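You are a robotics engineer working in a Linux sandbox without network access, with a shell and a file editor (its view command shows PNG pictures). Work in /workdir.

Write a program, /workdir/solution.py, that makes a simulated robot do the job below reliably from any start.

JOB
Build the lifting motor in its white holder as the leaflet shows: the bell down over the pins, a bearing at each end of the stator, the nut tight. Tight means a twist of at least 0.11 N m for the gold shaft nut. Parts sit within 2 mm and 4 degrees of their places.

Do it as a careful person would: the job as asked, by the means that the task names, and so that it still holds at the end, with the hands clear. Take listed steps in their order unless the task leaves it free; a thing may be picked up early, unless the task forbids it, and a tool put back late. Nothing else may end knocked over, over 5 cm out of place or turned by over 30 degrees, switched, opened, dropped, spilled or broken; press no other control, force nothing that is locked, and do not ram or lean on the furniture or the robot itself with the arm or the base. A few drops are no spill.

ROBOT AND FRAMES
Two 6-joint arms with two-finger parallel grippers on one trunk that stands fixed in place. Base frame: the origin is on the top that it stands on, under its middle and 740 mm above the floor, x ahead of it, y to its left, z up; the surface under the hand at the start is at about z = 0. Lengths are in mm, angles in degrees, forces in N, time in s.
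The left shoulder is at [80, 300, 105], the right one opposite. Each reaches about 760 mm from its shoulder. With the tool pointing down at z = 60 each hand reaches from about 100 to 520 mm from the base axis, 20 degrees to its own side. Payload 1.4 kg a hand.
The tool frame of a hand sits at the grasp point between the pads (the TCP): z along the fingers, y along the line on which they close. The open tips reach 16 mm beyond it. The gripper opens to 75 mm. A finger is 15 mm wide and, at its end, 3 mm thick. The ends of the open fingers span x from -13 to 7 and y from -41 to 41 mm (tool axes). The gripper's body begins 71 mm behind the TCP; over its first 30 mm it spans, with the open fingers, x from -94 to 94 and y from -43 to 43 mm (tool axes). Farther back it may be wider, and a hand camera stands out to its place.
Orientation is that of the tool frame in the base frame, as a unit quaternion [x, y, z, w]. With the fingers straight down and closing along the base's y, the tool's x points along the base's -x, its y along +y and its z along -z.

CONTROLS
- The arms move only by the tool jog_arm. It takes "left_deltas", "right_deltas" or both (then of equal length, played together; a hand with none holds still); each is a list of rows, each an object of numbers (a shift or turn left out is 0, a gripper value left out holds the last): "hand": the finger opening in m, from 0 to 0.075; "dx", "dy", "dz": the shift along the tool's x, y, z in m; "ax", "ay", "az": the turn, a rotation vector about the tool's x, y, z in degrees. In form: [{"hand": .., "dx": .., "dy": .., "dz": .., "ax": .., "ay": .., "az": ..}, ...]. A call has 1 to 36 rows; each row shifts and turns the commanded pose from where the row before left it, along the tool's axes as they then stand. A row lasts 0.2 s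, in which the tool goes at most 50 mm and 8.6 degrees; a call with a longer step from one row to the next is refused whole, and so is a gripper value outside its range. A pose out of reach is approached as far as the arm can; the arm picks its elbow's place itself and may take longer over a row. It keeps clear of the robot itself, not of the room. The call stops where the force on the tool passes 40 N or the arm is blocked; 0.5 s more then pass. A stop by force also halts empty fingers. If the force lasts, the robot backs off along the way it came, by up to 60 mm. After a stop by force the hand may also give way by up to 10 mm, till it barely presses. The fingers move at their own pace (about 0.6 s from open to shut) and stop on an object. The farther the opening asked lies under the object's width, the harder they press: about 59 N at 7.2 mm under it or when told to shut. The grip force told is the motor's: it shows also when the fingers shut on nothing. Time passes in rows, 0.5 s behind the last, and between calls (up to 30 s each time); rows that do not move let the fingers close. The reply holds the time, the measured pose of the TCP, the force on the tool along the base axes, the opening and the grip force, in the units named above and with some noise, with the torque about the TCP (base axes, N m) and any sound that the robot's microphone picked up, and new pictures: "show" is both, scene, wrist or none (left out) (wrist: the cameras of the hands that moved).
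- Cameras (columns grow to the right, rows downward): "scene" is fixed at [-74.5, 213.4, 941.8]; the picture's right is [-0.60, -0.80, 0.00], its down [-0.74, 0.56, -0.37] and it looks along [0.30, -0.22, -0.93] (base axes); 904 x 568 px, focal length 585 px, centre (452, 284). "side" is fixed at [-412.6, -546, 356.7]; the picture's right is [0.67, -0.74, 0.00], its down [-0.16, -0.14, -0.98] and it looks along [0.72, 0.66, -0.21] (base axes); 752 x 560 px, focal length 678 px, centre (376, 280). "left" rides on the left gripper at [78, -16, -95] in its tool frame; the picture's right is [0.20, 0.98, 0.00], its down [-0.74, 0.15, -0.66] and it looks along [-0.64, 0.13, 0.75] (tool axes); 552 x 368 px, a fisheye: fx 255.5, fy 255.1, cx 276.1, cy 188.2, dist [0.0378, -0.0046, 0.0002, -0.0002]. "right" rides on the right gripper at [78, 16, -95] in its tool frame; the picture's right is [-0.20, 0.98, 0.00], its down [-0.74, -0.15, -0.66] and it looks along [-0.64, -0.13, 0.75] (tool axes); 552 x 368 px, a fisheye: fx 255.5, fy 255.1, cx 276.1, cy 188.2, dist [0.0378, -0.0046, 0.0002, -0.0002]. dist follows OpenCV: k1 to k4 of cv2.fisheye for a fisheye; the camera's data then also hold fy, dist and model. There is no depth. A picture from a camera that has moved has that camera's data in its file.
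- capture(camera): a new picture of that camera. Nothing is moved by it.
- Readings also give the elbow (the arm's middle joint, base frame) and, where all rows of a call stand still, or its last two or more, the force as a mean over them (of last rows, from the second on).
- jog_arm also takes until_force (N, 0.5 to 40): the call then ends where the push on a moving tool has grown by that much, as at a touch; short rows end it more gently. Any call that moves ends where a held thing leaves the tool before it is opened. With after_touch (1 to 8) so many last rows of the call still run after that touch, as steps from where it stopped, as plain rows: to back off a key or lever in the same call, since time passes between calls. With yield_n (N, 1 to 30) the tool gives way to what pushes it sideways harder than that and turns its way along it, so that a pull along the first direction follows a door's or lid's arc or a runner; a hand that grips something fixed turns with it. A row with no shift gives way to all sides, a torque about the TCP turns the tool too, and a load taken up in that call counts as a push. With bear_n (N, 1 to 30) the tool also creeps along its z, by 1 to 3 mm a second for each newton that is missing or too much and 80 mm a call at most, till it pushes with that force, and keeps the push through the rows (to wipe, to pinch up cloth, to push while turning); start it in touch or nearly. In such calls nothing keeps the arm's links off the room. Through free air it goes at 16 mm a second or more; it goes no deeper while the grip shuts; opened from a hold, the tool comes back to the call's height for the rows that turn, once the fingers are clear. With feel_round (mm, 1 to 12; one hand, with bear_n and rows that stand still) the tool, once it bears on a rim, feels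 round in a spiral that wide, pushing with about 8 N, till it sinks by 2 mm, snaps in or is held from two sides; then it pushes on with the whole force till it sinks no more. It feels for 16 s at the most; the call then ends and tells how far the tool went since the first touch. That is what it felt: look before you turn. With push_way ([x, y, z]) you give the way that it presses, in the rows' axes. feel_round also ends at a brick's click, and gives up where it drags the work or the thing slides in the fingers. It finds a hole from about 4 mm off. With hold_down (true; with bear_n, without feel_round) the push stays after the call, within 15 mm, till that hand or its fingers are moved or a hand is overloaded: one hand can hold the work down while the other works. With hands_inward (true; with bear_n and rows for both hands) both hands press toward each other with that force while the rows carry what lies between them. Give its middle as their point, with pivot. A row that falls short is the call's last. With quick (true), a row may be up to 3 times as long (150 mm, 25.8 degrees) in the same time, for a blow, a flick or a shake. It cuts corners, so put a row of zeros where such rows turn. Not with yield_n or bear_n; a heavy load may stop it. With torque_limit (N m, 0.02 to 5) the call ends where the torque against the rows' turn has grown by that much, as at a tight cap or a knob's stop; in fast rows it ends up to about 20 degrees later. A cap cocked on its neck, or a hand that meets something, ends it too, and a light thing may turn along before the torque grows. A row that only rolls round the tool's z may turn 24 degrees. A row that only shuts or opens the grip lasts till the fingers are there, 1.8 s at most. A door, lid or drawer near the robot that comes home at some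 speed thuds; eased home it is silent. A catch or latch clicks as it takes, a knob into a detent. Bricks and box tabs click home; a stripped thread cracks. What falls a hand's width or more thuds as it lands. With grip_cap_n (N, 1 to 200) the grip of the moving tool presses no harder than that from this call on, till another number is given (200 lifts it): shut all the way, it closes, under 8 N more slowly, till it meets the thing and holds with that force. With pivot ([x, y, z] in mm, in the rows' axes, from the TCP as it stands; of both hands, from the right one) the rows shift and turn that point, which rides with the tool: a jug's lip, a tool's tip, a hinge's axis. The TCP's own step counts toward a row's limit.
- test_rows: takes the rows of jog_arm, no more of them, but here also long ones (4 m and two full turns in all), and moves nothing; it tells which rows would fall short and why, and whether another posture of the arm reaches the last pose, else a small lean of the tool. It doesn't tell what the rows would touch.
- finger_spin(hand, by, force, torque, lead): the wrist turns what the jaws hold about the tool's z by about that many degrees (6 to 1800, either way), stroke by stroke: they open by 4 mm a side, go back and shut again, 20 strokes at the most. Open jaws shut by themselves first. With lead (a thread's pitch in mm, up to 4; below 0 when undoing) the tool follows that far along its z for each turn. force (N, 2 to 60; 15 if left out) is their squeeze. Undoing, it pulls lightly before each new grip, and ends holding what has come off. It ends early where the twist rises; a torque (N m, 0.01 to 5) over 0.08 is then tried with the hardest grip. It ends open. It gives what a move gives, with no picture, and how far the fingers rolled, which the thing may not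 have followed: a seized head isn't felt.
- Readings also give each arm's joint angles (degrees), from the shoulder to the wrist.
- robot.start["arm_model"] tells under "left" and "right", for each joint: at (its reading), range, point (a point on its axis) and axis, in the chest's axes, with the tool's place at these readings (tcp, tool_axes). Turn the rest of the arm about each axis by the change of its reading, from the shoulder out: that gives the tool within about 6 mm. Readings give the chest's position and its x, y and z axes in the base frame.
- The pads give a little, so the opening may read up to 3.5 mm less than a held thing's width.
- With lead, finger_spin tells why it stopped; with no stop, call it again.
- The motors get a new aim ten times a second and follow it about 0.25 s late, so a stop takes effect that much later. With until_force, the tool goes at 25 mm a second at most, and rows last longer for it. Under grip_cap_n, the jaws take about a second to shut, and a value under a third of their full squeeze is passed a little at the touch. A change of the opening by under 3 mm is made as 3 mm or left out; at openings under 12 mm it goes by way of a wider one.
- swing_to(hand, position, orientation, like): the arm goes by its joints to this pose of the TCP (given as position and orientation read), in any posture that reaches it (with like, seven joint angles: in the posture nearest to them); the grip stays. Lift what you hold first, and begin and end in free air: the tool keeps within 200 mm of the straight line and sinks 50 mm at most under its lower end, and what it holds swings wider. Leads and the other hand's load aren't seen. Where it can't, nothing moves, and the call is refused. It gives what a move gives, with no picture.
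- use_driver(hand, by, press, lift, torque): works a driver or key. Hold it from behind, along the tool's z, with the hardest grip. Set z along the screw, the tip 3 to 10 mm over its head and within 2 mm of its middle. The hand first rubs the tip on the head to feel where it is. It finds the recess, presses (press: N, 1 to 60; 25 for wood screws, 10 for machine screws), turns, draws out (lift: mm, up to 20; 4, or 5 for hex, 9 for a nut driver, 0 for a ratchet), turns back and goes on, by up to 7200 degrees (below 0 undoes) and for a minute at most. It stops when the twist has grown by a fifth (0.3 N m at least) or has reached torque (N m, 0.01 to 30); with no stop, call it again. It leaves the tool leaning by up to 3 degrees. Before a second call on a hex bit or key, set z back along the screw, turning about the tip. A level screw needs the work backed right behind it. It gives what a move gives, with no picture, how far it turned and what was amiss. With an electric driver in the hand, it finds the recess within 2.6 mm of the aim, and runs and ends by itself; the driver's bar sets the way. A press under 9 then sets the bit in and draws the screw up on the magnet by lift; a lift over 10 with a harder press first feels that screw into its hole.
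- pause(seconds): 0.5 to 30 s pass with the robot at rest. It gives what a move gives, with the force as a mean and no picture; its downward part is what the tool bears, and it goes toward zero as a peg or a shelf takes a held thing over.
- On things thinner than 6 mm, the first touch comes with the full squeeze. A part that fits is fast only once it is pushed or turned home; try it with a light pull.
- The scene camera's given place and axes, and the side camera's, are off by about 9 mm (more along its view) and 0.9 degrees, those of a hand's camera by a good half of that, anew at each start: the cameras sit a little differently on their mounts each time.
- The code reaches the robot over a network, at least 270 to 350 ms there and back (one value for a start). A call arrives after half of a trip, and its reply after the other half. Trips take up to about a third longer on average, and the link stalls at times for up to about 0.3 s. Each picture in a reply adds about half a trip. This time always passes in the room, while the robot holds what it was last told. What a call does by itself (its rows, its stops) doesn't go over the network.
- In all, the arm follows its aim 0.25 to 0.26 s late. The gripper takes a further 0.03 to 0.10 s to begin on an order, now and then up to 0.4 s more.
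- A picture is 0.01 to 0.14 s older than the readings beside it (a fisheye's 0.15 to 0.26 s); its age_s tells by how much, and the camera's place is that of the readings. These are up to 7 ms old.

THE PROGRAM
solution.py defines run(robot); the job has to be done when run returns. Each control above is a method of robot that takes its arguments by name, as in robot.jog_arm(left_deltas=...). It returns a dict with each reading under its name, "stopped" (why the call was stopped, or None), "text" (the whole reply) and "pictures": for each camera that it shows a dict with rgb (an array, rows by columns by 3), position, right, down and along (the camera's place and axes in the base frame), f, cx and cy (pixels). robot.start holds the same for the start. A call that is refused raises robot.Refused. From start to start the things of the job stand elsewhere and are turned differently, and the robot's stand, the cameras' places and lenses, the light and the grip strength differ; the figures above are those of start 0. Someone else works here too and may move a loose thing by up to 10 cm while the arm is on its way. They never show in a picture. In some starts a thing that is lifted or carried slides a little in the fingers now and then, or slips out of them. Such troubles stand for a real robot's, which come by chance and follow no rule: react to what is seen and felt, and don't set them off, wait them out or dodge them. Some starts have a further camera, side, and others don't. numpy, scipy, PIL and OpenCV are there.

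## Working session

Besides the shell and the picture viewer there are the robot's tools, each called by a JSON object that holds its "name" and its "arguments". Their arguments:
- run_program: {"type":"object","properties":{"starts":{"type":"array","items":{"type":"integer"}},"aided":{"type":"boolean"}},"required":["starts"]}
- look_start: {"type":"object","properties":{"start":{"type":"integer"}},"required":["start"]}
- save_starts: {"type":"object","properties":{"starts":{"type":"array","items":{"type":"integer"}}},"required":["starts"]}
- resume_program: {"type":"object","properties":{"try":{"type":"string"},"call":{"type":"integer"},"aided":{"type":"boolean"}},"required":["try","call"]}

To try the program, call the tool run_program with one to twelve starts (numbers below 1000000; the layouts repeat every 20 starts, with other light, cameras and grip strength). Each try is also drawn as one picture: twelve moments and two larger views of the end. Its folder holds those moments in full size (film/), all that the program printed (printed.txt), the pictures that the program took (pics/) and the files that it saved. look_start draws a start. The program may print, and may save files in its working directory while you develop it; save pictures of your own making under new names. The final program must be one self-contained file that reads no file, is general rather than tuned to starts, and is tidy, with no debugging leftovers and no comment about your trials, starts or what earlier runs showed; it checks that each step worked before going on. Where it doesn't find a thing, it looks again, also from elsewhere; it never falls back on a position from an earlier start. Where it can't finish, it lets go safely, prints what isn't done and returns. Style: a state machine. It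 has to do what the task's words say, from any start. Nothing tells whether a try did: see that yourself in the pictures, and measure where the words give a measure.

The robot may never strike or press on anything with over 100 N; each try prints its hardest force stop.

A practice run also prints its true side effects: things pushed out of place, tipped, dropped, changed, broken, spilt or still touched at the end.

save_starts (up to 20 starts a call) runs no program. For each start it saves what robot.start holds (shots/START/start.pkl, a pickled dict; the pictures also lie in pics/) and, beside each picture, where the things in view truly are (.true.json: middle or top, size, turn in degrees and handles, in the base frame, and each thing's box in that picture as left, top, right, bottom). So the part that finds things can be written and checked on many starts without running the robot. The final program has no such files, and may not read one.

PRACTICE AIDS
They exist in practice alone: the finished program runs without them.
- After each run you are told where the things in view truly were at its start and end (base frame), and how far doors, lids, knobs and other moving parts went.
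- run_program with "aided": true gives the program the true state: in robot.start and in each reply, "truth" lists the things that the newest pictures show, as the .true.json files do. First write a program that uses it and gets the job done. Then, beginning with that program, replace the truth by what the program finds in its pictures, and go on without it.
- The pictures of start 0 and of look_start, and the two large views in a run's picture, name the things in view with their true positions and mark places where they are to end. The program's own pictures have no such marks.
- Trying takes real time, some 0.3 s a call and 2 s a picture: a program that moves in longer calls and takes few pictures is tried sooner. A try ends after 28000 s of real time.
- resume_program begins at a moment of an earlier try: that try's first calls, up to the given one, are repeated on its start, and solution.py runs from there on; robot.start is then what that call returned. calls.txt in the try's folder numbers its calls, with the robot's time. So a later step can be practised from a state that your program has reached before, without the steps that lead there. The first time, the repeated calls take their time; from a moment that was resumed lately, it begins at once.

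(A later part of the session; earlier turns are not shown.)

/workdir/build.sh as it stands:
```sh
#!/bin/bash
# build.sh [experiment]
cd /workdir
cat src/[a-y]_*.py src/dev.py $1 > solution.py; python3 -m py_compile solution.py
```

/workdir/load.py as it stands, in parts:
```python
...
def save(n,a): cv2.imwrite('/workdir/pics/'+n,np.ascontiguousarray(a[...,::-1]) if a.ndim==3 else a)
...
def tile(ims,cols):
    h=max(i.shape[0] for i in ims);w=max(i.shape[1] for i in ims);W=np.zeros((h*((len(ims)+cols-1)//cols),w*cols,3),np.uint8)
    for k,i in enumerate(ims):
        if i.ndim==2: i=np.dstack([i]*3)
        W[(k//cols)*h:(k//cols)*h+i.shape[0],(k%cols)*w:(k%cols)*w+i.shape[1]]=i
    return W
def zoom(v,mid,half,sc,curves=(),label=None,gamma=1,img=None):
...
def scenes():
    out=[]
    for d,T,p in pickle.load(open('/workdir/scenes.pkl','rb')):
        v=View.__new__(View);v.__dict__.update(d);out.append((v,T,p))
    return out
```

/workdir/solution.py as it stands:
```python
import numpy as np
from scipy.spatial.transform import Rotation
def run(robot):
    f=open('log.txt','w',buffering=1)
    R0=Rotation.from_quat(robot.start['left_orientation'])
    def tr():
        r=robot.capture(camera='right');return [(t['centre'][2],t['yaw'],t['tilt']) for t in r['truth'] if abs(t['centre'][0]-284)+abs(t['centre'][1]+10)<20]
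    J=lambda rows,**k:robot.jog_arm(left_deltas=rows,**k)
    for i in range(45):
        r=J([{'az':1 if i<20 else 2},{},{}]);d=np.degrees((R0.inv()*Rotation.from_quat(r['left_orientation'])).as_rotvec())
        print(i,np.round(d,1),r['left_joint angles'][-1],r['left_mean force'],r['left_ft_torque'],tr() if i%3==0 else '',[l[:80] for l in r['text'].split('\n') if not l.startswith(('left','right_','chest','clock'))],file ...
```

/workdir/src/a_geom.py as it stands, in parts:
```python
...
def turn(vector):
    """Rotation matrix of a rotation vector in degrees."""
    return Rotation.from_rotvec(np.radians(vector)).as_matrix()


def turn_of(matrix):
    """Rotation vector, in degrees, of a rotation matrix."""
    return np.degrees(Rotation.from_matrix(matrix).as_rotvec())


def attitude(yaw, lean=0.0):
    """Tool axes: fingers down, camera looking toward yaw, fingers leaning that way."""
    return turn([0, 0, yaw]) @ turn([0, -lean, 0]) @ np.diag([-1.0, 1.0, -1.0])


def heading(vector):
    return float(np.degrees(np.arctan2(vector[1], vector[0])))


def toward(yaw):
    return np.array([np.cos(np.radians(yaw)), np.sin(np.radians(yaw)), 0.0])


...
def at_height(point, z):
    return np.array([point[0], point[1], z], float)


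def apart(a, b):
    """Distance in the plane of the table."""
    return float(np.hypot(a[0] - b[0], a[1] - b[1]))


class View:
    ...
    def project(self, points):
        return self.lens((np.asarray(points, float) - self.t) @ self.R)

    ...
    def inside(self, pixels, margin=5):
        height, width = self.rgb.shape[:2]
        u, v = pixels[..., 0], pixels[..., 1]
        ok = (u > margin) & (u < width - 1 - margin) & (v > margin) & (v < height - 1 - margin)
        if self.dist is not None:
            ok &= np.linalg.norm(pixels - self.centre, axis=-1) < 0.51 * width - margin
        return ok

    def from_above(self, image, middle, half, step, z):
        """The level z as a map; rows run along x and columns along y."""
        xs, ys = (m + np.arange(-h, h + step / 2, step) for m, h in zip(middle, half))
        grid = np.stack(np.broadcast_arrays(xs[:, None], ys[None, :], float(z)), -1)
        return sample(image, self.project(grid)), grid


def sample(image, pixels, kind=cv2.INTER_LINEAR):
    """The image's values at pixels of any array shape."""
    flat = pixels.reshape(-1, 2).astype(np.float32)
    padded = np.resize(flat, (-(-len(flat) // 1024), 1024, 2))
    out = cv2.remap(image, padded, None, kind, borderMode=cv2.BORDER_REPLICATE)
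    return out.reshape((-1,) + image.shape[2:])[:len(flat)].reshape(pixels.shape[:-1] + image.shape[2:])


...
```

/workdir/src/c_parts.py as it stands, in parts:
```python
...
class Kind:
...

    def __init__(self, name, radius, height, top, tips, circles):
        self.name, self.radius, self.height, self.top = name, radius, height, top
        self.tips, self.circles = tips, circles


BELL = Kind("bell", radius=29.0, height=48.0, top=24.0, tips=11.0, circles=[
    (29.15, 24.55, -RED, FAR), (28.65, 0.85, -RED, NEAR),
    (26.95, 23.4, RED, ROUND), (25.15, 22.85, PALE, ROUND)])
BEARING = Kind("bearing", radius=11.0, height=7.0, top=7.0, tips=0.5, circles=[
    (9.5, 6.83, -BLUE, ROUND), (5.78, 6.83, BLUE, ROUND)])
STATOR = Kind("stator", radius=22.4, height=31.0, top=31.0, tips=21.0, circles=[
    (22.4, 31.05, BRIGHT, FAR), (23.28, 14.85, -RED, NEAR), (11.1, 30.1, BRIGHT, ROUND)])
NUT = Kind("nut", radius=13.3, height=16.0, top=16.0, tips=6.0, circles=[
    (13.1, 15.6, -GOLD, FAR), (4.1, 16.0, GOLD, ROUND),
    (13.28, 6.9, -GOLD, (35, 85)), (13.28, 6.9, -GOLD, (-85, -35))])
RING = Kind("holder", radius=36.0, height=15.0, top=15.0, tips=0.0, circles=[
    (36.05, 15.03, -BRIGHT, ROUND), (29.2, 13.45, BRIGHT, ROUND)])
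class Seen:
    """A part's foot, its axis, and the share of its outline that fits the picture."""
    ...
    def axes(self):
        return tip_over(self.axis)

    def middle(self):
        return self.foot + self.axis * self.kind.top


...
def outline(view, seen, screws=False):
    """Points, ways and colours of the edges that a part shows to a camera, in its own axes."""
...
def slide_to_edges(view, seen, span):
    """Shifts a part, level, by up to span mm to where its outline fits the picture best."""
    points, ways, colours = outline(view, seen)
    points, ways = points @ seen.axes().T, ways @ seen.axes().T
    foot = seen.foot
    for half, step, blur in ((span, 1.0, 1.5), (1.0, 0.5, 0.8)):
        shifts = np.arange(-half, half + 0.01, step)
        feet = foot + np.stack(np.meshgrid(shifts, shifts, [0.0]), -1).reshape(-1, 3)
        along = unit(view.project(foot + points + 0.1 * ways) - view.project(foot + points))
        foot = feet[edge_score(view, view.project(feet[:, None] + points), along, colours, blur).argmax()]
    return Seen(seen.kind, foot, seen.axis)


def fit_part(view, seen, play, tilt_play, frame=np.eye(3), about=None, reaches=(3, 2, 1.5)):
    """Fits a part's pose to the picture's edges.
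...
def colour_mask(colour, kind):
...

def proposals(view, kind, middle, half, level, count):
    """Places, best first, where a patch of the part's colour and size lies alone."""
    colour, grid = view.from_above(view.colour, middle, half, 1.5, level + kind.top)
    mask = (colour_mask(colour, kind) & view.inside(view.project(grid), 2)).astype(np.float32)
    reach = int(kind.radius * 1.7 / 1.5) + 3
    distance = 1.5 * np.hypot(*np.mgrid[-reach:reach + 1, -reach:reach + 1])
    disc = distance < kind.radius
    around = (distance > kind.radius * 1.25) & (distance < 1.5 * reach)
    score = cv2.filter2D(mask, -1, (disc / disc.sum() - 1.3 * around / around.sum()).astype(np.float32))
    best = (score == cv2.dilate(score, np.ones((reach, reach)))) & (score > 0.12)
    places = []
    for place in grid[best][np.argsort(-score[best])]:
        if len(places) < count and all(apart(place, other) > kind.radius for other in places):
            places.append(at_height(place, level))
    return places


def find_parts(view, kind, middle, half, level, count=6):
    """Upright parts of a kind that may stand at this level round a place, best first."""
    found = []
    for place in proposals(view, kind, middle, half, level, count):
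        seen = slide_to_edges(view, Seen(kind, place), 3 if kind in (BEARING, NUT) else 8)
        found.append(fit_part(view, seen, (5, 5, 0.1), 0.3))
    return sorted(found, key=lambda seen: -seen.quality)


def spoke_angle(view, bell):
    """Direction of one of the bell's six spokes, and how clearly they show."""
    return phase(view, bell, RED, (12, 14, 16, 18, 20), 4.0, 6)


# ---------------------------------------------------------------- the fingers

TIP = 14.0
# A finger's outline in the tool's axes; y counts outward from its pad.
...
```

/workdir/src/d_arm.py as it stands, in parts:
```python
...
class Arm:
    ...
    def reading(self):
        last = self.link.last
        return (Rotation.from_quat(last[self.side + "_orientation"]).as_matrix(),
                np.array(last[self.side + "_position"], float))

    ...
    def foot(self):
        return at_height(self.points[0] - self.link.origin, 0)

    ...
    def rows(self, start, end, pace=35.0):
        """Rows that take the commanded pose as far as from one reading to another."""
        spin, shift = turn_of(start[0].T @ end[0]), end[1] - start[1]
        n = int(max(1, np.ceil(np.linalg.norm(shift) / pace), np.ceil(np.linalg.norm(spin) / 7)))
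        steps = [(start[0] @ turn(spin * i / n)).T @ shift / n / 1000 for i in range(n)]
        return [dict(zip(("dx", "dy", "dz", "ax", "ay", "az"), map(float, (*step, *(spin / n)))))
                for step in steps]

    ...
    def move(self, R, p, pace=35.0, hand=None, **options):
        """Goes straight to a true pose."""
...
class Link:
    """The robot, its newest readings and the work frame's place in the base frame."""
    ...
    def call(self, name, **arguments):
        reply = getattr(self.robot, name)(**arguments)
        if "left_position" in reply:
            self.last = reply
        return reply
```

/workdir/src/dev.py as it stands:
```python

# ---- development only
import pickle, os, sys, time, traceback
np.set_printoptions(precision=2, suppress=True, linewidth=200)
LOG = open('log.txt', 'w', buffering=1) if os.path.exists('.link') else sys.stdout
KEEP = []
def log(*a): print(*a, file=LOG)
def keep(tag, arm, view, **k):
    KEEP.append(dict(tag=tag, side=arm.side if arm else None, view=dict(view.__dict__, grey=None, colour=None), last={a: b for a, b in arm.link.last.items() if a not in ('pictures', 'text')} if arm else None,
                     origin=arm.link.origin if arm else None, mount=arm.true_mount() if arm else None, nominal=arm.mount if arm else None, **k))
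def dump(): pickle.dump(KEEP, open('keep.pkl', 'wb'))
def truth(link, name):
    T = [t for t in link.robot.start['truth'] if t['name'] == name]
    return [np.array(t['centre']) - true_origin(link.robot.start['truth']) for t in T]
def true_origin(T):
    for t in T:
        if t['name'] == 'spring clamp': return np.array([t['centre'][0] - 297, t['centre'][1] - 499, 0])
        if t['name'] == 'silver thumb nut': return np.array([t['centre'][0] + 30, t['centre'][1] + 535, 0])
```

View /workdir/pics/m.png

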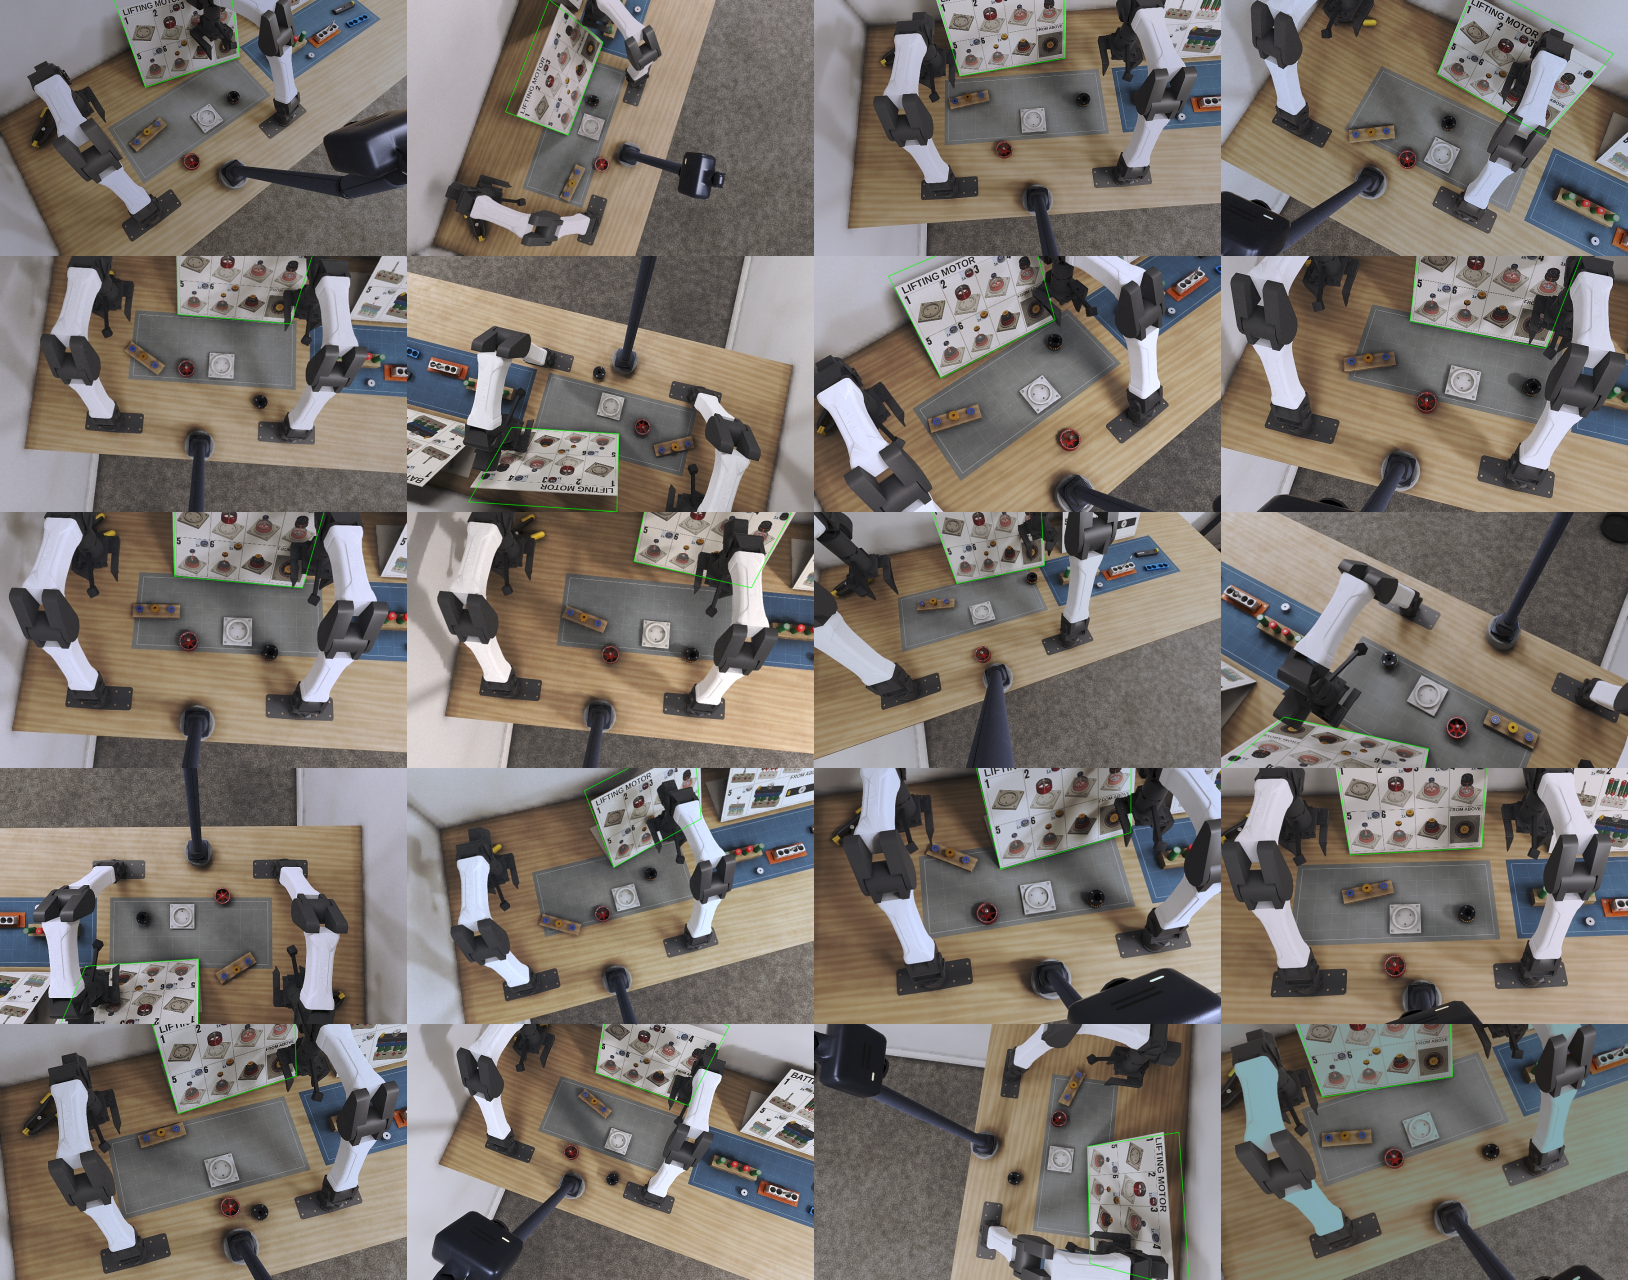

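```bash
cd /workdir && python3 - <<'E'
s=open('src/c_parts.py').read()
a=s.index('def proposals');b=s.index('def spoke_angle')
s=s[:a]+'''def proposals(view, kind, middle, half, level, count):
    """Places, best first, where a patch of the part's colour and size lies alone."""
    reach = int(kind.radius * 1.7 / 1.5) + 3
    distance = 1.5 * np.hypot(*np.mgrid[-reach:reach + 1, -reach:reach + 1])
    disc, patch = distance < kind.radius, (distance < kind.radius / 2).astype(np.uint8)
    around = (distance > kind.radius * 1.25) & (distance < 1.5 * reach)
    mask = 1.0
    for z in (kind.coloured, kind.top):
        colour, grid = view.from_above(view.colour, middle, half, 1.5, level + z)
        shows = colour_mask(colour, kind) & view.inside(view.project(grid), 2)
        mask = mask * cv2.morphologyEx(shows.astype(np.uint8), cv2.MORPH_CLOSE, patch)
    score = cv2.filter2D(mask, -1, disc / disc.sum() - 1.3 * around / around.sum()).astype(np.float32)
    best = (score == cv2.dilate(score, np.ones((reach, reach)))) & (score > 0.15)
    places = []
    for place in grid[best][np.argsort(-score[best])]:
        if len(places) < count and all(apart(place, other) > kind.radius for other in places):
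            places.append(at_height(place, level))
    return places


def find_parts(view, kind, middle, half, level, count=6):
    """Upright parts of a kind that may stand at this level round a place, best first."""
    found = []
    for place in proposals(view, kind, middle, half, level, count):
        seen = slide_to_edges(view, Seen(kind, place), 3 if kind in (BEARING, NUT) else 8)
        found.append(fit_part(view, seen, (5, 5, 0.1), 0.3))
    return sorted(found, key=lambda seen: -seen.quality)


'''+s[b:]
s=s.replace('''    def __init__(self, name, radius, height, top, tips, circles):
        self.name, self.radius, self.height, self.top = name, radius, height, top
        self.tips, self.circles = tips, circles''','''    def __init__(self, name, radius, height, coloured, top, tips, circles):
        self.name, self.radius, self.height = name, radius, height
        self.coloured, self.top, self.tips, self.circles = coloured, top, tips, circles''')
s=s.replace('height=48.0, top','height=48.0, coloured=4.0, top').replace('height=7.0, top','height=7.0, coloured=7.0, top').replace('height=31.0, top','height=31.0, coloured=17.0, top').replace('height=16.0, top','height=16.0, coloured=9.0, top').replace('height=15.0, top','height=15.0, coloured=15.0, top')
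s=s.replace('''

# ---------------------------------------------------------------- the fingers''','''

class Leaflet:
    """The slanted sheet behind the holder: its drawings aren't parts, and it is in the way."""

    HALF, LENGTH, SLOPE = 210.0, 310.0, np.radians(59.0)

    def __init__(self, view):
        paper = np.clip((view.colour[..., 2] - 0.9) / 0.4, 0, 1)
        rim = np.array([(0, y, 0) for y in np.linspace(-200, 200, 24)]
                       + [(s, y, 0) for s in np.linspace(10, 200, 9) for y in (-self.HALF, self.HALF)])
        inward = np.where(rim[:, :1] == 0, [1, 0, 0], -np.sign(rim) * [0, 1, 0])
        slant = turn([0, -np.degrees(self.SLOPE), 0])
        best = np.array([190.0, 0.0, 0.0])
        for spans, steps, blur in (((135, 300, 28), (6, 10, 2), 2.5), ((8, 14, 3), (2, 2, 1), 1.0)):
            image = cv2.GaussianBlur(paper, (0, 0), blur)
            xs, ys, yaws = (b + np.arange(-h, h + 0.1, d) for b, h, d in zip(best, spans, steps))
            feet = np.stack(np.meshgrid(xs, ys, [0.0]), -1).reshape(-1, 1, 3)
            scores = []
            for yaw in yaws:
                inner, outer = (view.project(feet + (rim + way * 3 * blur * inward) @ (turn([0, 0, yaw]) @ slant).T)
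                                for way in (1, -1))
                scores.append(((sample(image, inner) - sample(image, outer)) * view.inside(outer)).mean(1))
            k, n = np.unravel_index(np.argmax(scores), np.shape(scores))
            best, self.score = np.r_[feet[n, 0, :2], yaws[k]], float(np.max(scores))
        self.foot, self.axes = at_height(best, 0), turn([0, 0, best[2]]) @ slant

    def distance(self, points):
        """How far points lie from the sheet and its prop."""
        local = (points - self.foot) @ self.axes
        return np.linalg.norm(local - np.clip(local, (0, -self.HALF, -150), (self.LENGTH, self.HALF, 0)), axis=-1)

    def hides(self, view, point):
        eye, aim = ((p - self.foot) @ self.axes for p in (view.t, point))
        up, across, _ = eye + (aim - eye) * eye[2] / (eye[2] - aim[2])
        return aim[2] < 0 < eye[2] and -5 < up < self.LENGTH + 10 and abs(across) < self.HALF + 5


# ---------------------------------------------------------------- the fingers''')
open('src/c_parts.py','w').write(s)
E
cat > t1.py <<'E'
from load import *
NM={BELL:'red motor bell',BEARING:'ball bearing',STATOR:'wound stator',NUT:'gold shaft nut'}
for s,(v,T,p) in enumerate(scenes()):
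    t=[t for t in T if t['name']=='leaflet' and t['centre'][1]>-500][0];t0=time.time()
    L=Leaflet(v);f=at_height(t['centre'],0)-96.5*toward(t['yaw']+90)
    o='%2d leaf %s %4.1f %.2f %.1fs'%(s,np.round(L.foot-f)[:2],heading(L.axes[:,0])-t['yaw']-90,L.score,time.time()-t0)
    for kind,lev in ((BELL,0),(STATOR,0),(BEARING,20),(NUT,20)):
        o+=' | '+kind.name
        F=[f for f in find_parts(v,kind,(270-p[0],-p[1]),(270,420),lev,12) if not L.hides(v,f.middle())]
        P=[t['centre'] for t in T if t['name']==NM[kind]]
        for f in F:
            d=min(apart(f.foot,q) for q in P)
            if d<8: o+=' %.2f(%.1f)'%(f.quality,d)
            elif f.quality>.2: o+=' X%.2f%s'%(f.quality,np.round(f.foot[:2]+p[:2]).astype(int))
    print(o,'%.1f'%(time.time()-t0))
E
python3 t1.py; python3 t_parts.py | grep -v '^ *\[' 
```

```text
 0 leaf [ 1. -2.]  0.0 0.67 0.3s | bell 0.92(0.5) | stator 0.88(0.2) X0.35[146  98] X0.30[548 268] X0.26[43 33] | bearing 0.80(0.4) 0.56(1.5) X0.30[ 415 -363] X0.28[ 249 -361] | nut 0.79(0.4) 0.9
 1 leaf [-1. -0.]  0.0 0.57 0.3s | bell 0.56(0.8) | stator 0.78(0.5) X0.32[  60 -294] X0.30[87 70] X0.28[258 396] X0.25[361 299] X0.24[  94 -369] X0.24[27 13] | bearing 0.82(0.4) 0.80(0.5) X0.39[ 241 -394] X0.30[ -1 -34] X0.26[ 146 -395] | nut 0.64(0.2) 1.0
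 2 leaf [2. 0.]  0.0 0.70 0.3s | bell 0.99(0.2) | stator 0.93(0.5) X0.37[367 249] X0.35[186  86] X0.28[33 -7] X0.27[473 356] X0.25[396 316] X0.23[221 352] X0.22[ 40 336] X0.21[ 418 -413] | bearing 1.00(0.8) 1.00(0.3) X0.38[ 450 -393] X0.34[ 434 -426] X0.28[ 214 -360] X0.28[ 215 -380] X0.25[ 449 -360] | nut 0.98(0.3) 1.0
 3 leaf [ 2. -0.]  0.0 0.59 0.3s | bell 0.99(0.6) | stator 0.91(0.2) X0.39[114 -47] X0.36[ 49 379] X0.34[  34 -304] X0.28[7 2] X0.27[  64 -254] X0.24[ 63 229] X0.24[ 308 -356] X0.22[383 409] X0.21[13 44] | bearing 0.93(0.3) 0.75(0.2) | nut 0.82(1.0) X0.43[465 297] X0.34[474 285] 1.0
 4 leaf [2. 0.]  0.0 0.66 0.3s | bell 0.91(0.8) | stator 0.73(0.5) X0.28[359 360] X0.28[ 373 -336] X0.27[ 34 379] X0.27[  61 -270] X0.25[238  75] X0.25[ 227 -357] X0.22[11 -9] X0.21[284 410] | bearing 1.00(0.6) 0.93(0.5) X0.34[ 425 -395] X0.33[ 11 -22] X0.25[ 328 -367] X0.23[ 408 -369] | nut 0.71(0.9) 1.1
 5 leaf [-0. -1.]  0.0 0.47 0.3s | bell 0.97(0.1) | stator 0.52(0.2) X0.35[246 331] X0.34[246 148] X0.31[  67 -269] X0.31[ 61 303] X0.28[30 44] X0.25[339 358] | bearing 1.00(0.3) 1.00(0.6) X0.30[ 311 -311] X0.28[ 310 -335] X0.23[ 292 -387] X0.23[ 204 -400] X0.21[ 306 -383] X0.21[ 244 -311] X0.21[ 128 -311] | nut 0.68(1.3) 1.2
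 6 leaf [ 2. -2.]  0.0 0.68 0.3s | bell 0.91(0.3) | stator 0.96(0.4) X0.39[128 -86] X0.25[26 28] X0.25[  67 -273] X0.24[ 458 -308] X0.23[ 25 -15] X0.23[ 436 -419] X0.21[  94 -310] | bearing 0.92(0.3) 0.85(0.5) X0.36[ 267 -420] X0.31[ 339 -419] X0.30[ 373 -418] X0.28[ 278 -419] X0.26[ 298 -419] X0.26[ 326 -419] X0.25[ 253 -419] X0.25[ 312 -419] X0.21[ 308 -419] | nut 0.68(1.5) 1.1
 7 leaf [2. 1.]  0.0 0.67 0.3s | bell 0.88(0.2) | stator 0.96(0.4) X0.43[187 -28] X0.27[25 22] X0.26[  84 -276] X0.26[  29 -282] X0.25[ 30 362] X0.25[ 93 290] X0.24[ 430 -341] X0.21[409 362] | bearing 1.00(0.4) 1.00(0.5) X0.25[ -3 -19] | nut 0.71(0.4) 0.8
 8 leaf [3. 2.]  0.0 0.65 0.3s | bell 0.82(0.5) | stator 0.93(0.7) X0.27[234  46] X0.25[ 51 361] X0.24[ 350 -411] X0.22[  62 -282] X0.21[ 9 -8] X0.21[373 343] | bearing 1.00(0.2) 1.00(0.2) X0.25[ -3 -34] | nut 0.71(1.1) 1.0
 9 leaf [ 1. -1.]  0.0 0.51 0.3s | bell 0.93(0.9) | stator 0.96(0.4) X0.30[219  -8] X0.27[ 465 -385] X0.25[ 95 280] X0.25[38 26] X0.25[ 52 307] X0.24[  73 -284] X0.24[ 222 -368] X0.24[ 386 -332] X0.22[393 346] | bearing 1.00(0.3) 1.00(0.7) X0.28[ -6 -32] | nut 0.77(0.6) 0.9
10 leaf [2. 1.]  0.0 0.66 0.3s | bell 0.90(0.3) | stator 0.88(0.6) X0.38[123  59] X0.25[42 35] X0.23[ 341 -359] X0.22[  75 -253] | bearing 0.74(0.3) 0.74(0.7) X0.44[ 456 -348] X0.31[ 225 -309] X0.30[ 431 -310] X0.26[28 -1] X0.25[ 385 -397] X0.23[ 302 -372] | nut 0.80(0.9) 1.0
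11 leaf [ 0. -1.] -1.0 0.46 0.3s | bell 0.87(0.6) | stator 0.77(0.4) X0.24[  88 -275] X0.22[340  20] X0.21[ 275 -346] X0.21[ 98 366] X0.21[  48 -277] X0.21[299 199] | bearing 1.00(0.1) 0.51(1.2) X0.28[ 19 -25] | nut 0.66(0.7) 0.8
12 leaf [ 0. -0.]  0.0 0.56 0.3s | bell 0.88(0.3) | stator 0.78(0.2) X0.41[173 103] X0.35[  57 -290] X0.33[40 20] X0.31[ 153 -390] X0.30[ 347 -356] X0.28[ 87 280] X0.27[363 330] X0.27[180 366] | bearing 0.97(0.3) 0.93(0.3) X0.41[ 30 -28] X0.39[ 232 -374] X0.30[ 319 -374] X0.25[ 411 -389] X0.25[ 185 -376] X0.25[ 365 -382] | nut 0.68(0.8) 1.0
13 leaf [-0. -1.] -1.0 0.53 0.3s | bell 0.95(0.8) | stator 0.88(0.2) X0.33[254  11] X0.32[ 452 -370] X0.30[365 337] X0.28[ 390 -342] X0.27[ 289 -374] X0.25[  69 -278] X0.24[ 59 298] X0.24[29 35] X0.23[ 60 331] X0.22[ 221 -361] X0.22[437 382] | bearing 0.95(0.3) 0.92(0.5) X0.25[ 33 -21] | nut 0.77(1.0) 1.0
14 leaf [ 3. -2.]  0.0 0.70 0.3s | bell 0.95(0.2) | stator 0.95(0.2) X0.33[222 144] X0.32[423 228] X0.25[ 302 -388] | bearing 0.97(0.5) 0.84(0.3) X0.38[ 413 -347] X0.31[ 400 -390] X0.26[ 181 -337] X0.26[ 179 -360] X0.26[ 382 -336] X0.26[ 354 -379] X0.21[ 361 -424] | nut 0.64(0.4) 1.1
15 leaf [2. 0.]  0.0 0.82 0.3s | bell 0.81(0.3) | stator 0.99(0.7) X0.28[92 87] X0.25[ 106 -266] X0.25[ 438 -339] X0.24[ 291 -329] X0.24[32 47] | bearing 1.00(0.3) 1.00(0.6) X0.23[ 400 -368] X0.23[ 400 -258] X0.21[ 165 -258] | nut 0.59(1.5) 1.0
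16 leaf [2. 1.]  0.0 0.69 0.3s | bell 0.99(0.6) | stator 0.73(0.3) X0.43[394 191] X0.38[434 345] X0.36[391 316] X0.32[132 -16] X0.32[47 23] X0.29[311 410] X0.22[ 39 212] X0.21[ 394 -380] | bearing 0.97(0.2) 0.93(0.4) X0.39[ 175 -337] X0.38[ -7 -49] X0.34[ 409 -366] X0.33[ 409 -405] X0.28[ 250 -397] X0.26[ 407 -338] | nut 0.70(0.4) 1.1
17 leaf [2. 1.]  1.0 0.45 0.3s | bell 0.97(0.4) | stator X0.35[133  43] X0.33[ 38 364] X0.30[  87 -130] X0.29[ 36 266] X0.27[  95 -262] X0.25[ 398 -311] X0.24[ 342 -410] X0.21[33 28] | bearing 0.95(0.5) 0.89(0.4) X0.33[ -7 -20] | nut 0.79(0.4) 0.9
18 leaf [1. 3.]  0.0 0.55 0.3s | bell 0.83(0.7) | stator X0.31[ 39 385] X0.28[112 -75] X0.24[ 29 221] X0.21[ 340 -291] | bearing 0.84(0.6) 0.64(0.6) X0.26[ 331 -317] X0.21[ 249 -371] | nut 0.73(1.4) 1.0
19 leaf [ 2. -1.]  0.0 0.79 0.3s | bell 0.97(0.3) | stator 0.85(0.5) X0.32[256 113] X0.21[ 447 -382] X0.21[422 333] | bearing 0.98(0.3) 0.67(0.5) X0.30[ 476 -360] X0.28[ 243 -322] X0.28[ 243 -359] X0.26[ 474 -321] X0.23[ 454 -400] X0.23[ 476 -420] X0.23[ 406 -383] | nut 0.70(0.9) 1.1
004_start19 bearing 0.03s [ 35.95 173.56]
004_start19 nut 0.03s [ 48.85 221.89]
004_start19 bell 0.04s [-62.06 105.8 ]
004_start19 stator 0.04s [-142.33 -173.48]
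left 54 [-0.31  0.01  0.49 -2.12  3.99 -1.93] 2.6553833950608565 [-2.03  3.95 -2.44]
right 53 [ 0.01  0.23 -0.3   2.12 -1.13  3.15] 2.195289962349001 [ 2.55 -1.79  2.88]
004_start2 bearing 0.03s [106.33 184.87]
004_start2 nut 0.03s [ 98.01 234.2 ]
004_start2 bell 0.04s [-105.41  111.75]
004_start2 stator 0.05s [   4.77 -255.97]
left 54 [  0.07   0.28   0.3    2.85  -3.   -12.82] 3.485180875095728 [  2.73  -1.06 -13.09]
right 54 [ 0.09  0.18 -0.35 -2.32 -3.08 -2.95] 1.756811355080748 [-2.01 -4.79 -3.82]
```

```bash
cd /workdir && cat > t1.py <<'E'
from load import *
S=scenes();ims=[]
for s in (17,18,5,4,16,1):
    v,T,p=S[s];c=at_height([t['centre'] for t in T if t['name']=='wound stator'][0],0)
    P=proposals(v,STATOR,c,(60,60),0,3);P=min(P,key=lambda q:apart(q,c));sl=slide_to_edges(v,Seen(STATOR,P),8);f=fit_part(v,sl,(5,5,.1),.3);g=fit_part(v,Seen(STATOR,c),(5,5,.1),.3)
    print(s,P-c,sl.foot-c,f.foot-c,f.quality,g.quality,[apart(q,c)<10 for q in proposals(v,STATOR,(270-p[0],-p[1]),(270,420),0,30)].index(True))
    ims.append(zoom(v,v.project(c+[0,0,20]),30,7,[v.project(c+outline(v,Seen(STATOR,c))[0])],s,.6))
save('m.png',tile(ims,3))
E
python3 t1.py
```

```text
17 [1.5 0.  0. ] [10.5  8.5  0. ] [ 7.93  8.73 -0.  ] 0.3151515151515151 0.593939393939394 0
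18 [3. 0. 0.] [1. 9. 0.] [0.07 8.58 0.  ] 0.24848484848484848 0.5636363636363636 0
5 [4.5 1.5 0. ] [-0.5 -3.5  0. ] [-0.12 -0.14  0.  ] 0.5212121212121212 0.5212121212121212 0
4 [0.  1.5 0. ] [0. 0. 0.] [0.16 0.46 0.  ] 0.7272727272727273 0.7272727272727273 0
16 [1.5 4.5 0. ] [ 0.  -1.5  0. ] [0.28 0.16 0.  ] 0.7272727272727273 0.7272727272727273 0
1 [3. 3. 0.] [-0.5 -0.5  0. ] [-0.47 -0.24  0.  ] 0.7757575757575758 0.7757575757575758 0
```

View /workdir/pics/m.png

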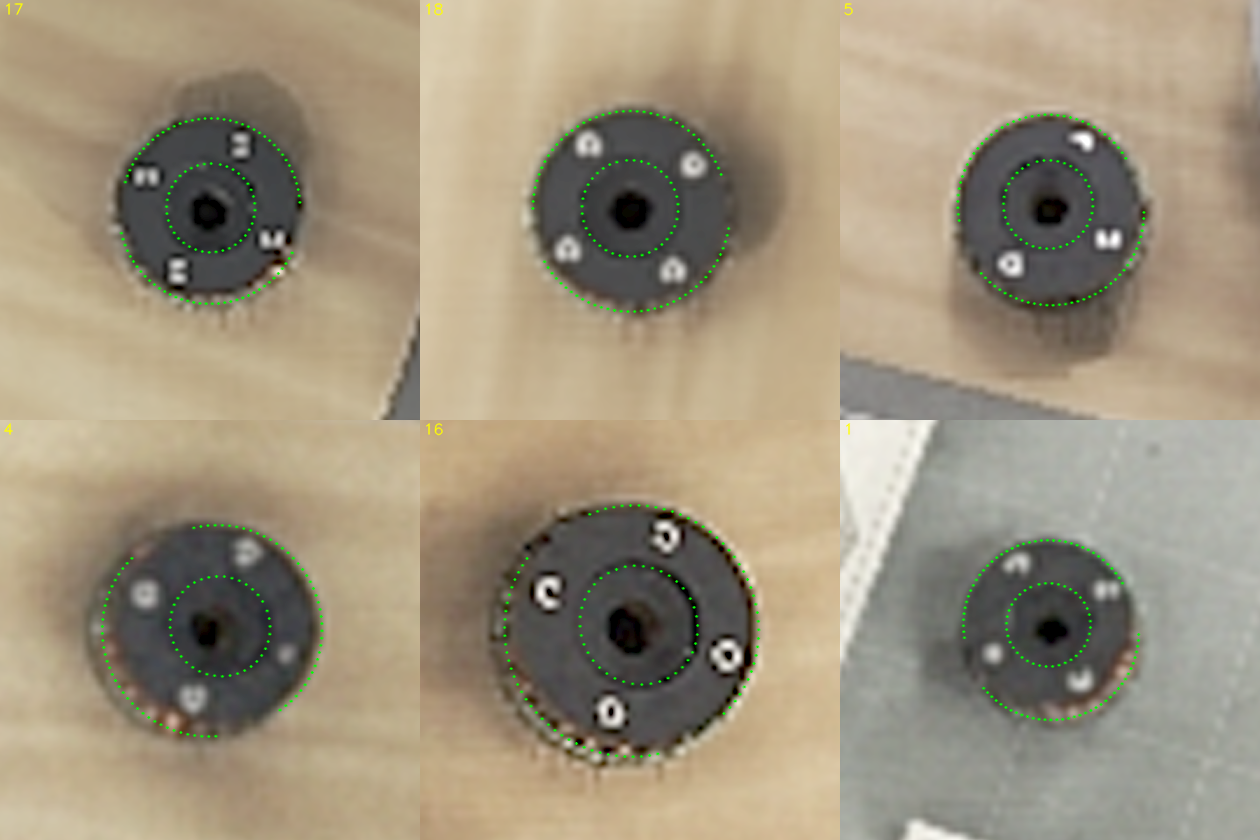

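```bash
cd /workdir && python3 - <<'E'
s=open('src/c_parts.py').read()
s=s.replace('''        seen = slide_to_edges(view, Seen(kind, place), 3 if kind in (BEARING, NUT) else 8)
        found.append(fit_part(view, seen, (5, 5, 0.1), 0.3))
''','''        guess = Seen(kind, place)
        fits = [fit_part(view, seen, (5, 5, 0.1), 0.3) for seen in (guess, slide_to_edges(view, guess, kind.radius / 3.5))]
        found.append(max(fits, key=lambda seen: seen.quality))
''').replace("shifts = np.arange(-half, half + 0.01, step)","shifts = np.arange(-np.ceil(half), half + 0.5, step)")
open('src/c_parts.py','w').write(s)
E
cat > exp.py <<'E'
import re
def run(robot):
    link=Link(robot);out=[]
    for s,sg in (('left',1),('right',-1)):
        a=Arm(link,s);a.move(attitude(0),a.foot()+[220,0,140]);a.move(attitude(sg*35),a.foot()+210*toward(sg*35)+150*UP)
    a=Arm(link,'right') if 0 else a
    def test(poses):
        cur=a.reading();rows=[]
        for R,p in poses: rows+=a.rows(cur,(R,p),1e4)[:1] if 0 else [dict(zip(('dx','dy','dz','ax','ay','az'),map(float,(*(cur[0].T@(p-cur[1])/1000),*turn_of(cur[0].T@R)))))];cur=R,p
        t=link.call('test_rows',right_deltas=rows)['text'];m=re.search(r'row (\d+): ([^;]*); short by ([\d.]+)',t)
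        return (int(m[1]),m[2],float(m[3])) if m else (0,t,0)
    for az in (20,80):
      for z in (30,95):
        for lean in (0,25):
            o=[]
            for dy in (-100,-75,-50,-25,0,25,50,75,100):
                R=attitude(az+dy,lean);r=test([(attitude(az),a.foot()+200*toward(az)+100*UP),(R,a.foot()+(200 if az>60 else 300)*toward(az)+z*UP),(R,a.foot()+40*toward(az)+z*UP)]);o.append('%d:%d%s'%(r[0],40+r[2],r[1][-6:]));out.append(('foot',az,z,lean,dy,r))
            log('foot',az,z,lean,o)
    for way in (-70,-20):
      for z in (30,95):
        for lean in (0,25):
            o=[]
            for yaw in (-20,10,40,70,100,130,160):
                R=attitude(yaw,lean);r=test([(attitude(50),a.foot()+200*toward(50)+100*UP),(R,(170 if way<-50 else 220)*toward(way)+z*UP),(R,z*UP)]);o.append('%d:%d%s'%(r[0],r[2],r[1][-6:]));out.append(('trunk',way,z,lean,yaw,r))
            log('trunk',way,z,lean,o)
    pickle.dump(out,open('out.pkl','wb'))
E
./build.sh exp.py
```

```text
(no output)
```

{"name": "run_program", "arguments": {"starts": [1], "aided": true}}

```text
start 1: the program ran to its end; ended at 56 s after 132 calls; force stops 0; side effects: none; picture: runs/014_start1/film.png
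truly, at the start (base frame, mm): red motor bell middle [93.0, 73.0, 24.0], turned -113.0 degrees; ball bearing middle [190.0, 231.0, 24.0], turned -98.0 degrees; wound stator middle [208.0, -164.0, 16.0], turned 92.0 degrees; ball bearing middle [177.0, 132.0, 24.0], turned -98.0 degrees; gold shaft nut middle [184.0, 182.0, 28.0], turned 82.0 degrees; green cell middle [234.0, -461.0, 41.0], turned 90.0 degrees; green cell middle [234.0, -507.0, 41.0], turned 90.0 degrees; green cell middle [234.0, -553.0, 41.0], turned 90.0 degrees; wooden cell rack middle [234.0, -530.0, 15.0], turned -90.0 degrees; green cell middle [234.0, -599.0, 41.0], turned 90.0 degrees; silver thumb nut middle [154.0, -595.0, 8.0], turned 90.0 degrees; spring clamp middle [481.0, 439.0, 13.0], turned 125.0 degrees; bearing peg board middle [184.0, 182.0, 13.0], turned -98.0 degrees; leaflet middle [354.0, -211.0, 133.0], turned -92.0 degrees; white pack shell middle [199.0, -730.0, 49.0], turned -90.0 degrees; leaflet middle [488.0, -730.0, 133.0], turned -90.0 degrees
truly, at the end (base frame, mm): red motor bell middle [93.0, 73.0, 24.0], turned -113.0 degrees; ball bearing middle [190.0, 231.0, 24.0], turned -98.0 degrees; wound stator middle [208.0, -164.0, 16.0], turned 92.0 degrees; ball bearing middle [177.0, 132.0, 24.0], turned -98.0 degrees; gold shaft nut middle [184.0, 182.0, 28.0], turned 82.0 degrees; green cell middle [234.0, -461.0, 41.0], turned 90.0 degrees; green cell middle [234.0, -507.0, 41.0], turned 90.0 degrees; green cell middle [234.0, -553.0, 41.0], turned 90.0 degrees; wooden cell rack middle [234.0, -530.0, 15.0], turned -90.0 degrees; green cell middle [234.0, -599.0, 41.0], turned 90.0 degrees; silver thumb nut middle [154.0, -595.0, 8.0], turned 90.0 degrees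; leaflet middle [358.0, -210.0, 133.0], turned -91.0 degrees; bearing peg board middle [184.0, 182.0, 13.0], turned -98.0 degrees; spring clamp middle [481.0, 439.0, 13.0], turned 125.0 degrees; white pack shell middle [199.0, -730.0, 49.0], turned -90.0 degrees; leaflet middle [488.0, -730.0, 133.0], turned -90.0 degrees
```

```bash
cd /workdir && cat runs/014_start1/log.txt | tr -d "'," | cut -c1-200; python3 -c "
import pickle;print({r[-1][1] for r in pickle.load(open('runs/014_start1/out.pkl','rb'))})"
```

```text
foot 20 30 0 [3:135s body 3:129s body 3:110s body 3:96s body 3:158s body 3:157s body 3:110s body 3:129s body 3:134s body]
foot 20 30 25 [3:132s body 3:136s body 3:135s body 3:139s body 3:205s body 3:195s body 3:133s body 3:135s body 3:134s body]
foot 20 95 0 [3:119s body 3:114s body 3:105s body 3:83s body 3:107s body 3:101s body 3:104s body 3:113s body 3:118s body]
foot 20 95 25 [3:117ulder) 3:118s body 3:108s body 3:83s body 3:179s body 3:165s body 3:111s body 3:119s body 3:120ulder)]
foot 80 30 0 [3:164s body 3:160s body 3:135s body 3:103s body 3:159s body 2:57s body 3:154s body 3:165s body 2:52s body]
foot 80 30 25 [3:163s body 3:167s body 3:152s body 3:143s body 2:53s body 3:195s body 3:165s body 3:165s body 3:164s body]
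foot 80 95 0 [3:120s body 3:116s body 3:102s body 3:81s body 3:107s body 3:102s body 3:103s body 3:115s body 3:120s body]
foot 80 95 25 [3:119ulder) 3:119s body 3:109s body 3:80s body 3:179s body 3:163s body 3:112s body 3:120s body 3:119ulder)]
trunk -70 30 0 [2:46s body 2:32s body 2:11s body 3:142s body 2:56s body 3:143s body 2:46s body]
trunk -70 30 25 [2:45s body 2:34s body 2:18s body 2:74s body 2:89s body 2:71s body 2:46s body]
trunk -70 95 0 [3:87s body 3:77s body 3:78s body 3:100s body 3:113s body 3:101s body 3:123s body]
trunk -70 95 25 [2:6ulder) 3:99s body 3:81s body 3:88s body 2:51s body 3:61s body 3:82s body]
trunk -20 30 0 [3:95s body 3:97s body 3:95s body 3:101s body 3:113s body 3:143s body 3:122s body]
trunk -20 30 25 [3:168s body 3:125s body 3:106s body 3:103s body 3:100s body 3:90s body 3:67s body]
trunk -20 95 0 [3:57s body 3:81s body 3:69s body 3:78s body 3:74s body 3:114s body 3:93s body]
trunk -20 95 25 [3:123s body 3:59s body 3:71s body 3:77s body 3:72s body 3:71s body 3:47s body]
{'joint 4, 6 at its end (1 is at the shoulder)', 'joint 4 at its end (1 is at the shoulder)', "the arm would meet the robot's body"}
```

```bash
cd /workdir && cat > t1.py <<'E'
from load import *
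S=scenes()
for s in range(20):
    class Rb: start=pickle.load(open(f'shots/{s}/start.pkl','rb'))
    o=[]
    v,T,p=S[s];L=Leaflet(v)
    for side in ('left','right'):
        a=Arm(Link(Rb),side);R,q=a.reading();d=q-a.foot();P=q+np.array([[0,0,10],[-45,0,-80],[-45,0,-170]])@R.T-p
        o.append('%s r%4.0f az%4.0f z%4.0f yaw%4.0f lean%3.0f leaf %s'%(side,apart(d,(0,0)),heading(d),d[2],heading(-R[:,0]),np.degrees(np.arcsin(-R[2,0])),L.distance(P).round()))
    print(s,*o)
E
python3 t1.py
```

```text
0 left r 335 az  -1 z 116 yaw  -0 lean -1 leaf [276. 290. 324.] right r 337 az  14 z 122 yaw  -0 lean -1 leaf [ 94. 101. 146.]
1 left r 337 az  -1 z 119 yaw  -0 lean -1 leaf [311. 313. 314.] right r 236 az -42 z 127 yaw  -0 lean -1 leaf [ 81.  87. 130.]
2 left r 336 az  -1 z 117 yaw   0 lean -1 leaf [147. 151. 192.] right r 338 az   1 z 122 yaw   0 lean -1 leaf [205. 212. 253.]
3 left r 336 az  -1 z 118 yaw   0 lean -1 leaf [314. 320. 338.] right r 338 az   0 z 127 yaw  -0 lean -0 leaf [ 56.  64. 110.]
4 left r 335 az  -1 z 118 yaw  -0 lean -1 leaf [205. 209. 237.] right r 338 az   1 z 122 yaw   0 lean -1 leaf [102. 108. 153.]
5 left r 335 az  -1 z 121 yaw  -0 lean -1 leaf [204. 196. 200.] right r 244 az   1 z 126 yaw  -0 lean -1 leaf [100. 107. 152.]
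6 left r 337 az  -1 z 117 yaw  -0 lean -1 leaf [248. 256. 289.] right r 337 az   1 z 122 yaw  -0 lean -1 leaf [116. 122. 166.]
7 left r 337 az  -1 z 117 yaw   0 lean -1 leaf [227. 229. 252.] right r 337 az   1 z 122 yaw   0 lean -1 leaf [100. 105. 150.]
8 left r 335 az  -1 z 117 yaw  -0 lean -1 leaf [225. 230. 257.] right r 337 az   1 z 122 yaw   0 lean -1 leaf [ 89.  94. 139.]
9 left r 337 az  -1 z 128 yaw  -0 lean -1 leaf [414. 423. 452.] right r 339 az   0 z 128 yaw   1 lean -1 leaf [163. 170. 215.]
10 left r 335 az  -1 z 118 yaw  -0 lean -1 leaf [256. 262. 291.] right r 334 az   1 z 124 yaw   0 lean -2 leaf [123. 128. 171.]
11 left r 335 az  -1 z 117 yaw  -0 lean -1 leaf [329. 317. 321.] right r 336 az   1 z 122 yaw   0 lean -1 leaf [147. 154. 198.]
12 left r 338 az  -1 z 116 yaw  -0 lean -1 leaf [295. 293. 303.] right r 336 az   1 z 123 yaw   0 lean -2 leaf [ 79.  84. 128.]
13 left r 332 az  -1 z 118 yaw  -0 lean -2 leaf [379. 367. 369.] right r 337 az   1 z 122 yaw   0 lean -1 leaf [126. 133. 178.]
14 left r 338 az  -1 z 121 yaw  -0 lean -1 leaf [217. 211. 217.] right r 245 az   1 z 126 yaw   0 lean -1 leaf [149. 156. 201.]
15 left r 336 az  -1 z 118 yaw  -0 lean -1 leaf [125. 130. 170.] right r 335 az   1 z 124 yaw   0 lean -2 leaf [168. 173. 209.]
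16 left r 338 az  -1 z 117 yaw  -0 lean -0 leaf [251. 251. 273.] right r 336 az   1 z 123 yaw   0 lean -1 leaf [135. 140. 185.]
17 left r 337 az  -1 z 117 yaw  -0 lean -1 leaf [250. 253. 281.] right r 336 az   1 z 122 yaw   0 lean -1 leaf [138. 143. 187.]
18 left r 337 az  -1 z 117 yaw   0 lean -1 leaf [218. 213. 221.] right r 337 az   0 z 122 yaw  -0 lean -1 leaf [ 74.  80. 124.]
19 left r 337 az  -1 z 117 yaw  -0 lean -1 leaf [165. 173. 218.] right r 337 az   1 z 122 yaw  -0 lean -1 leaf [162. 158. 186.]
```

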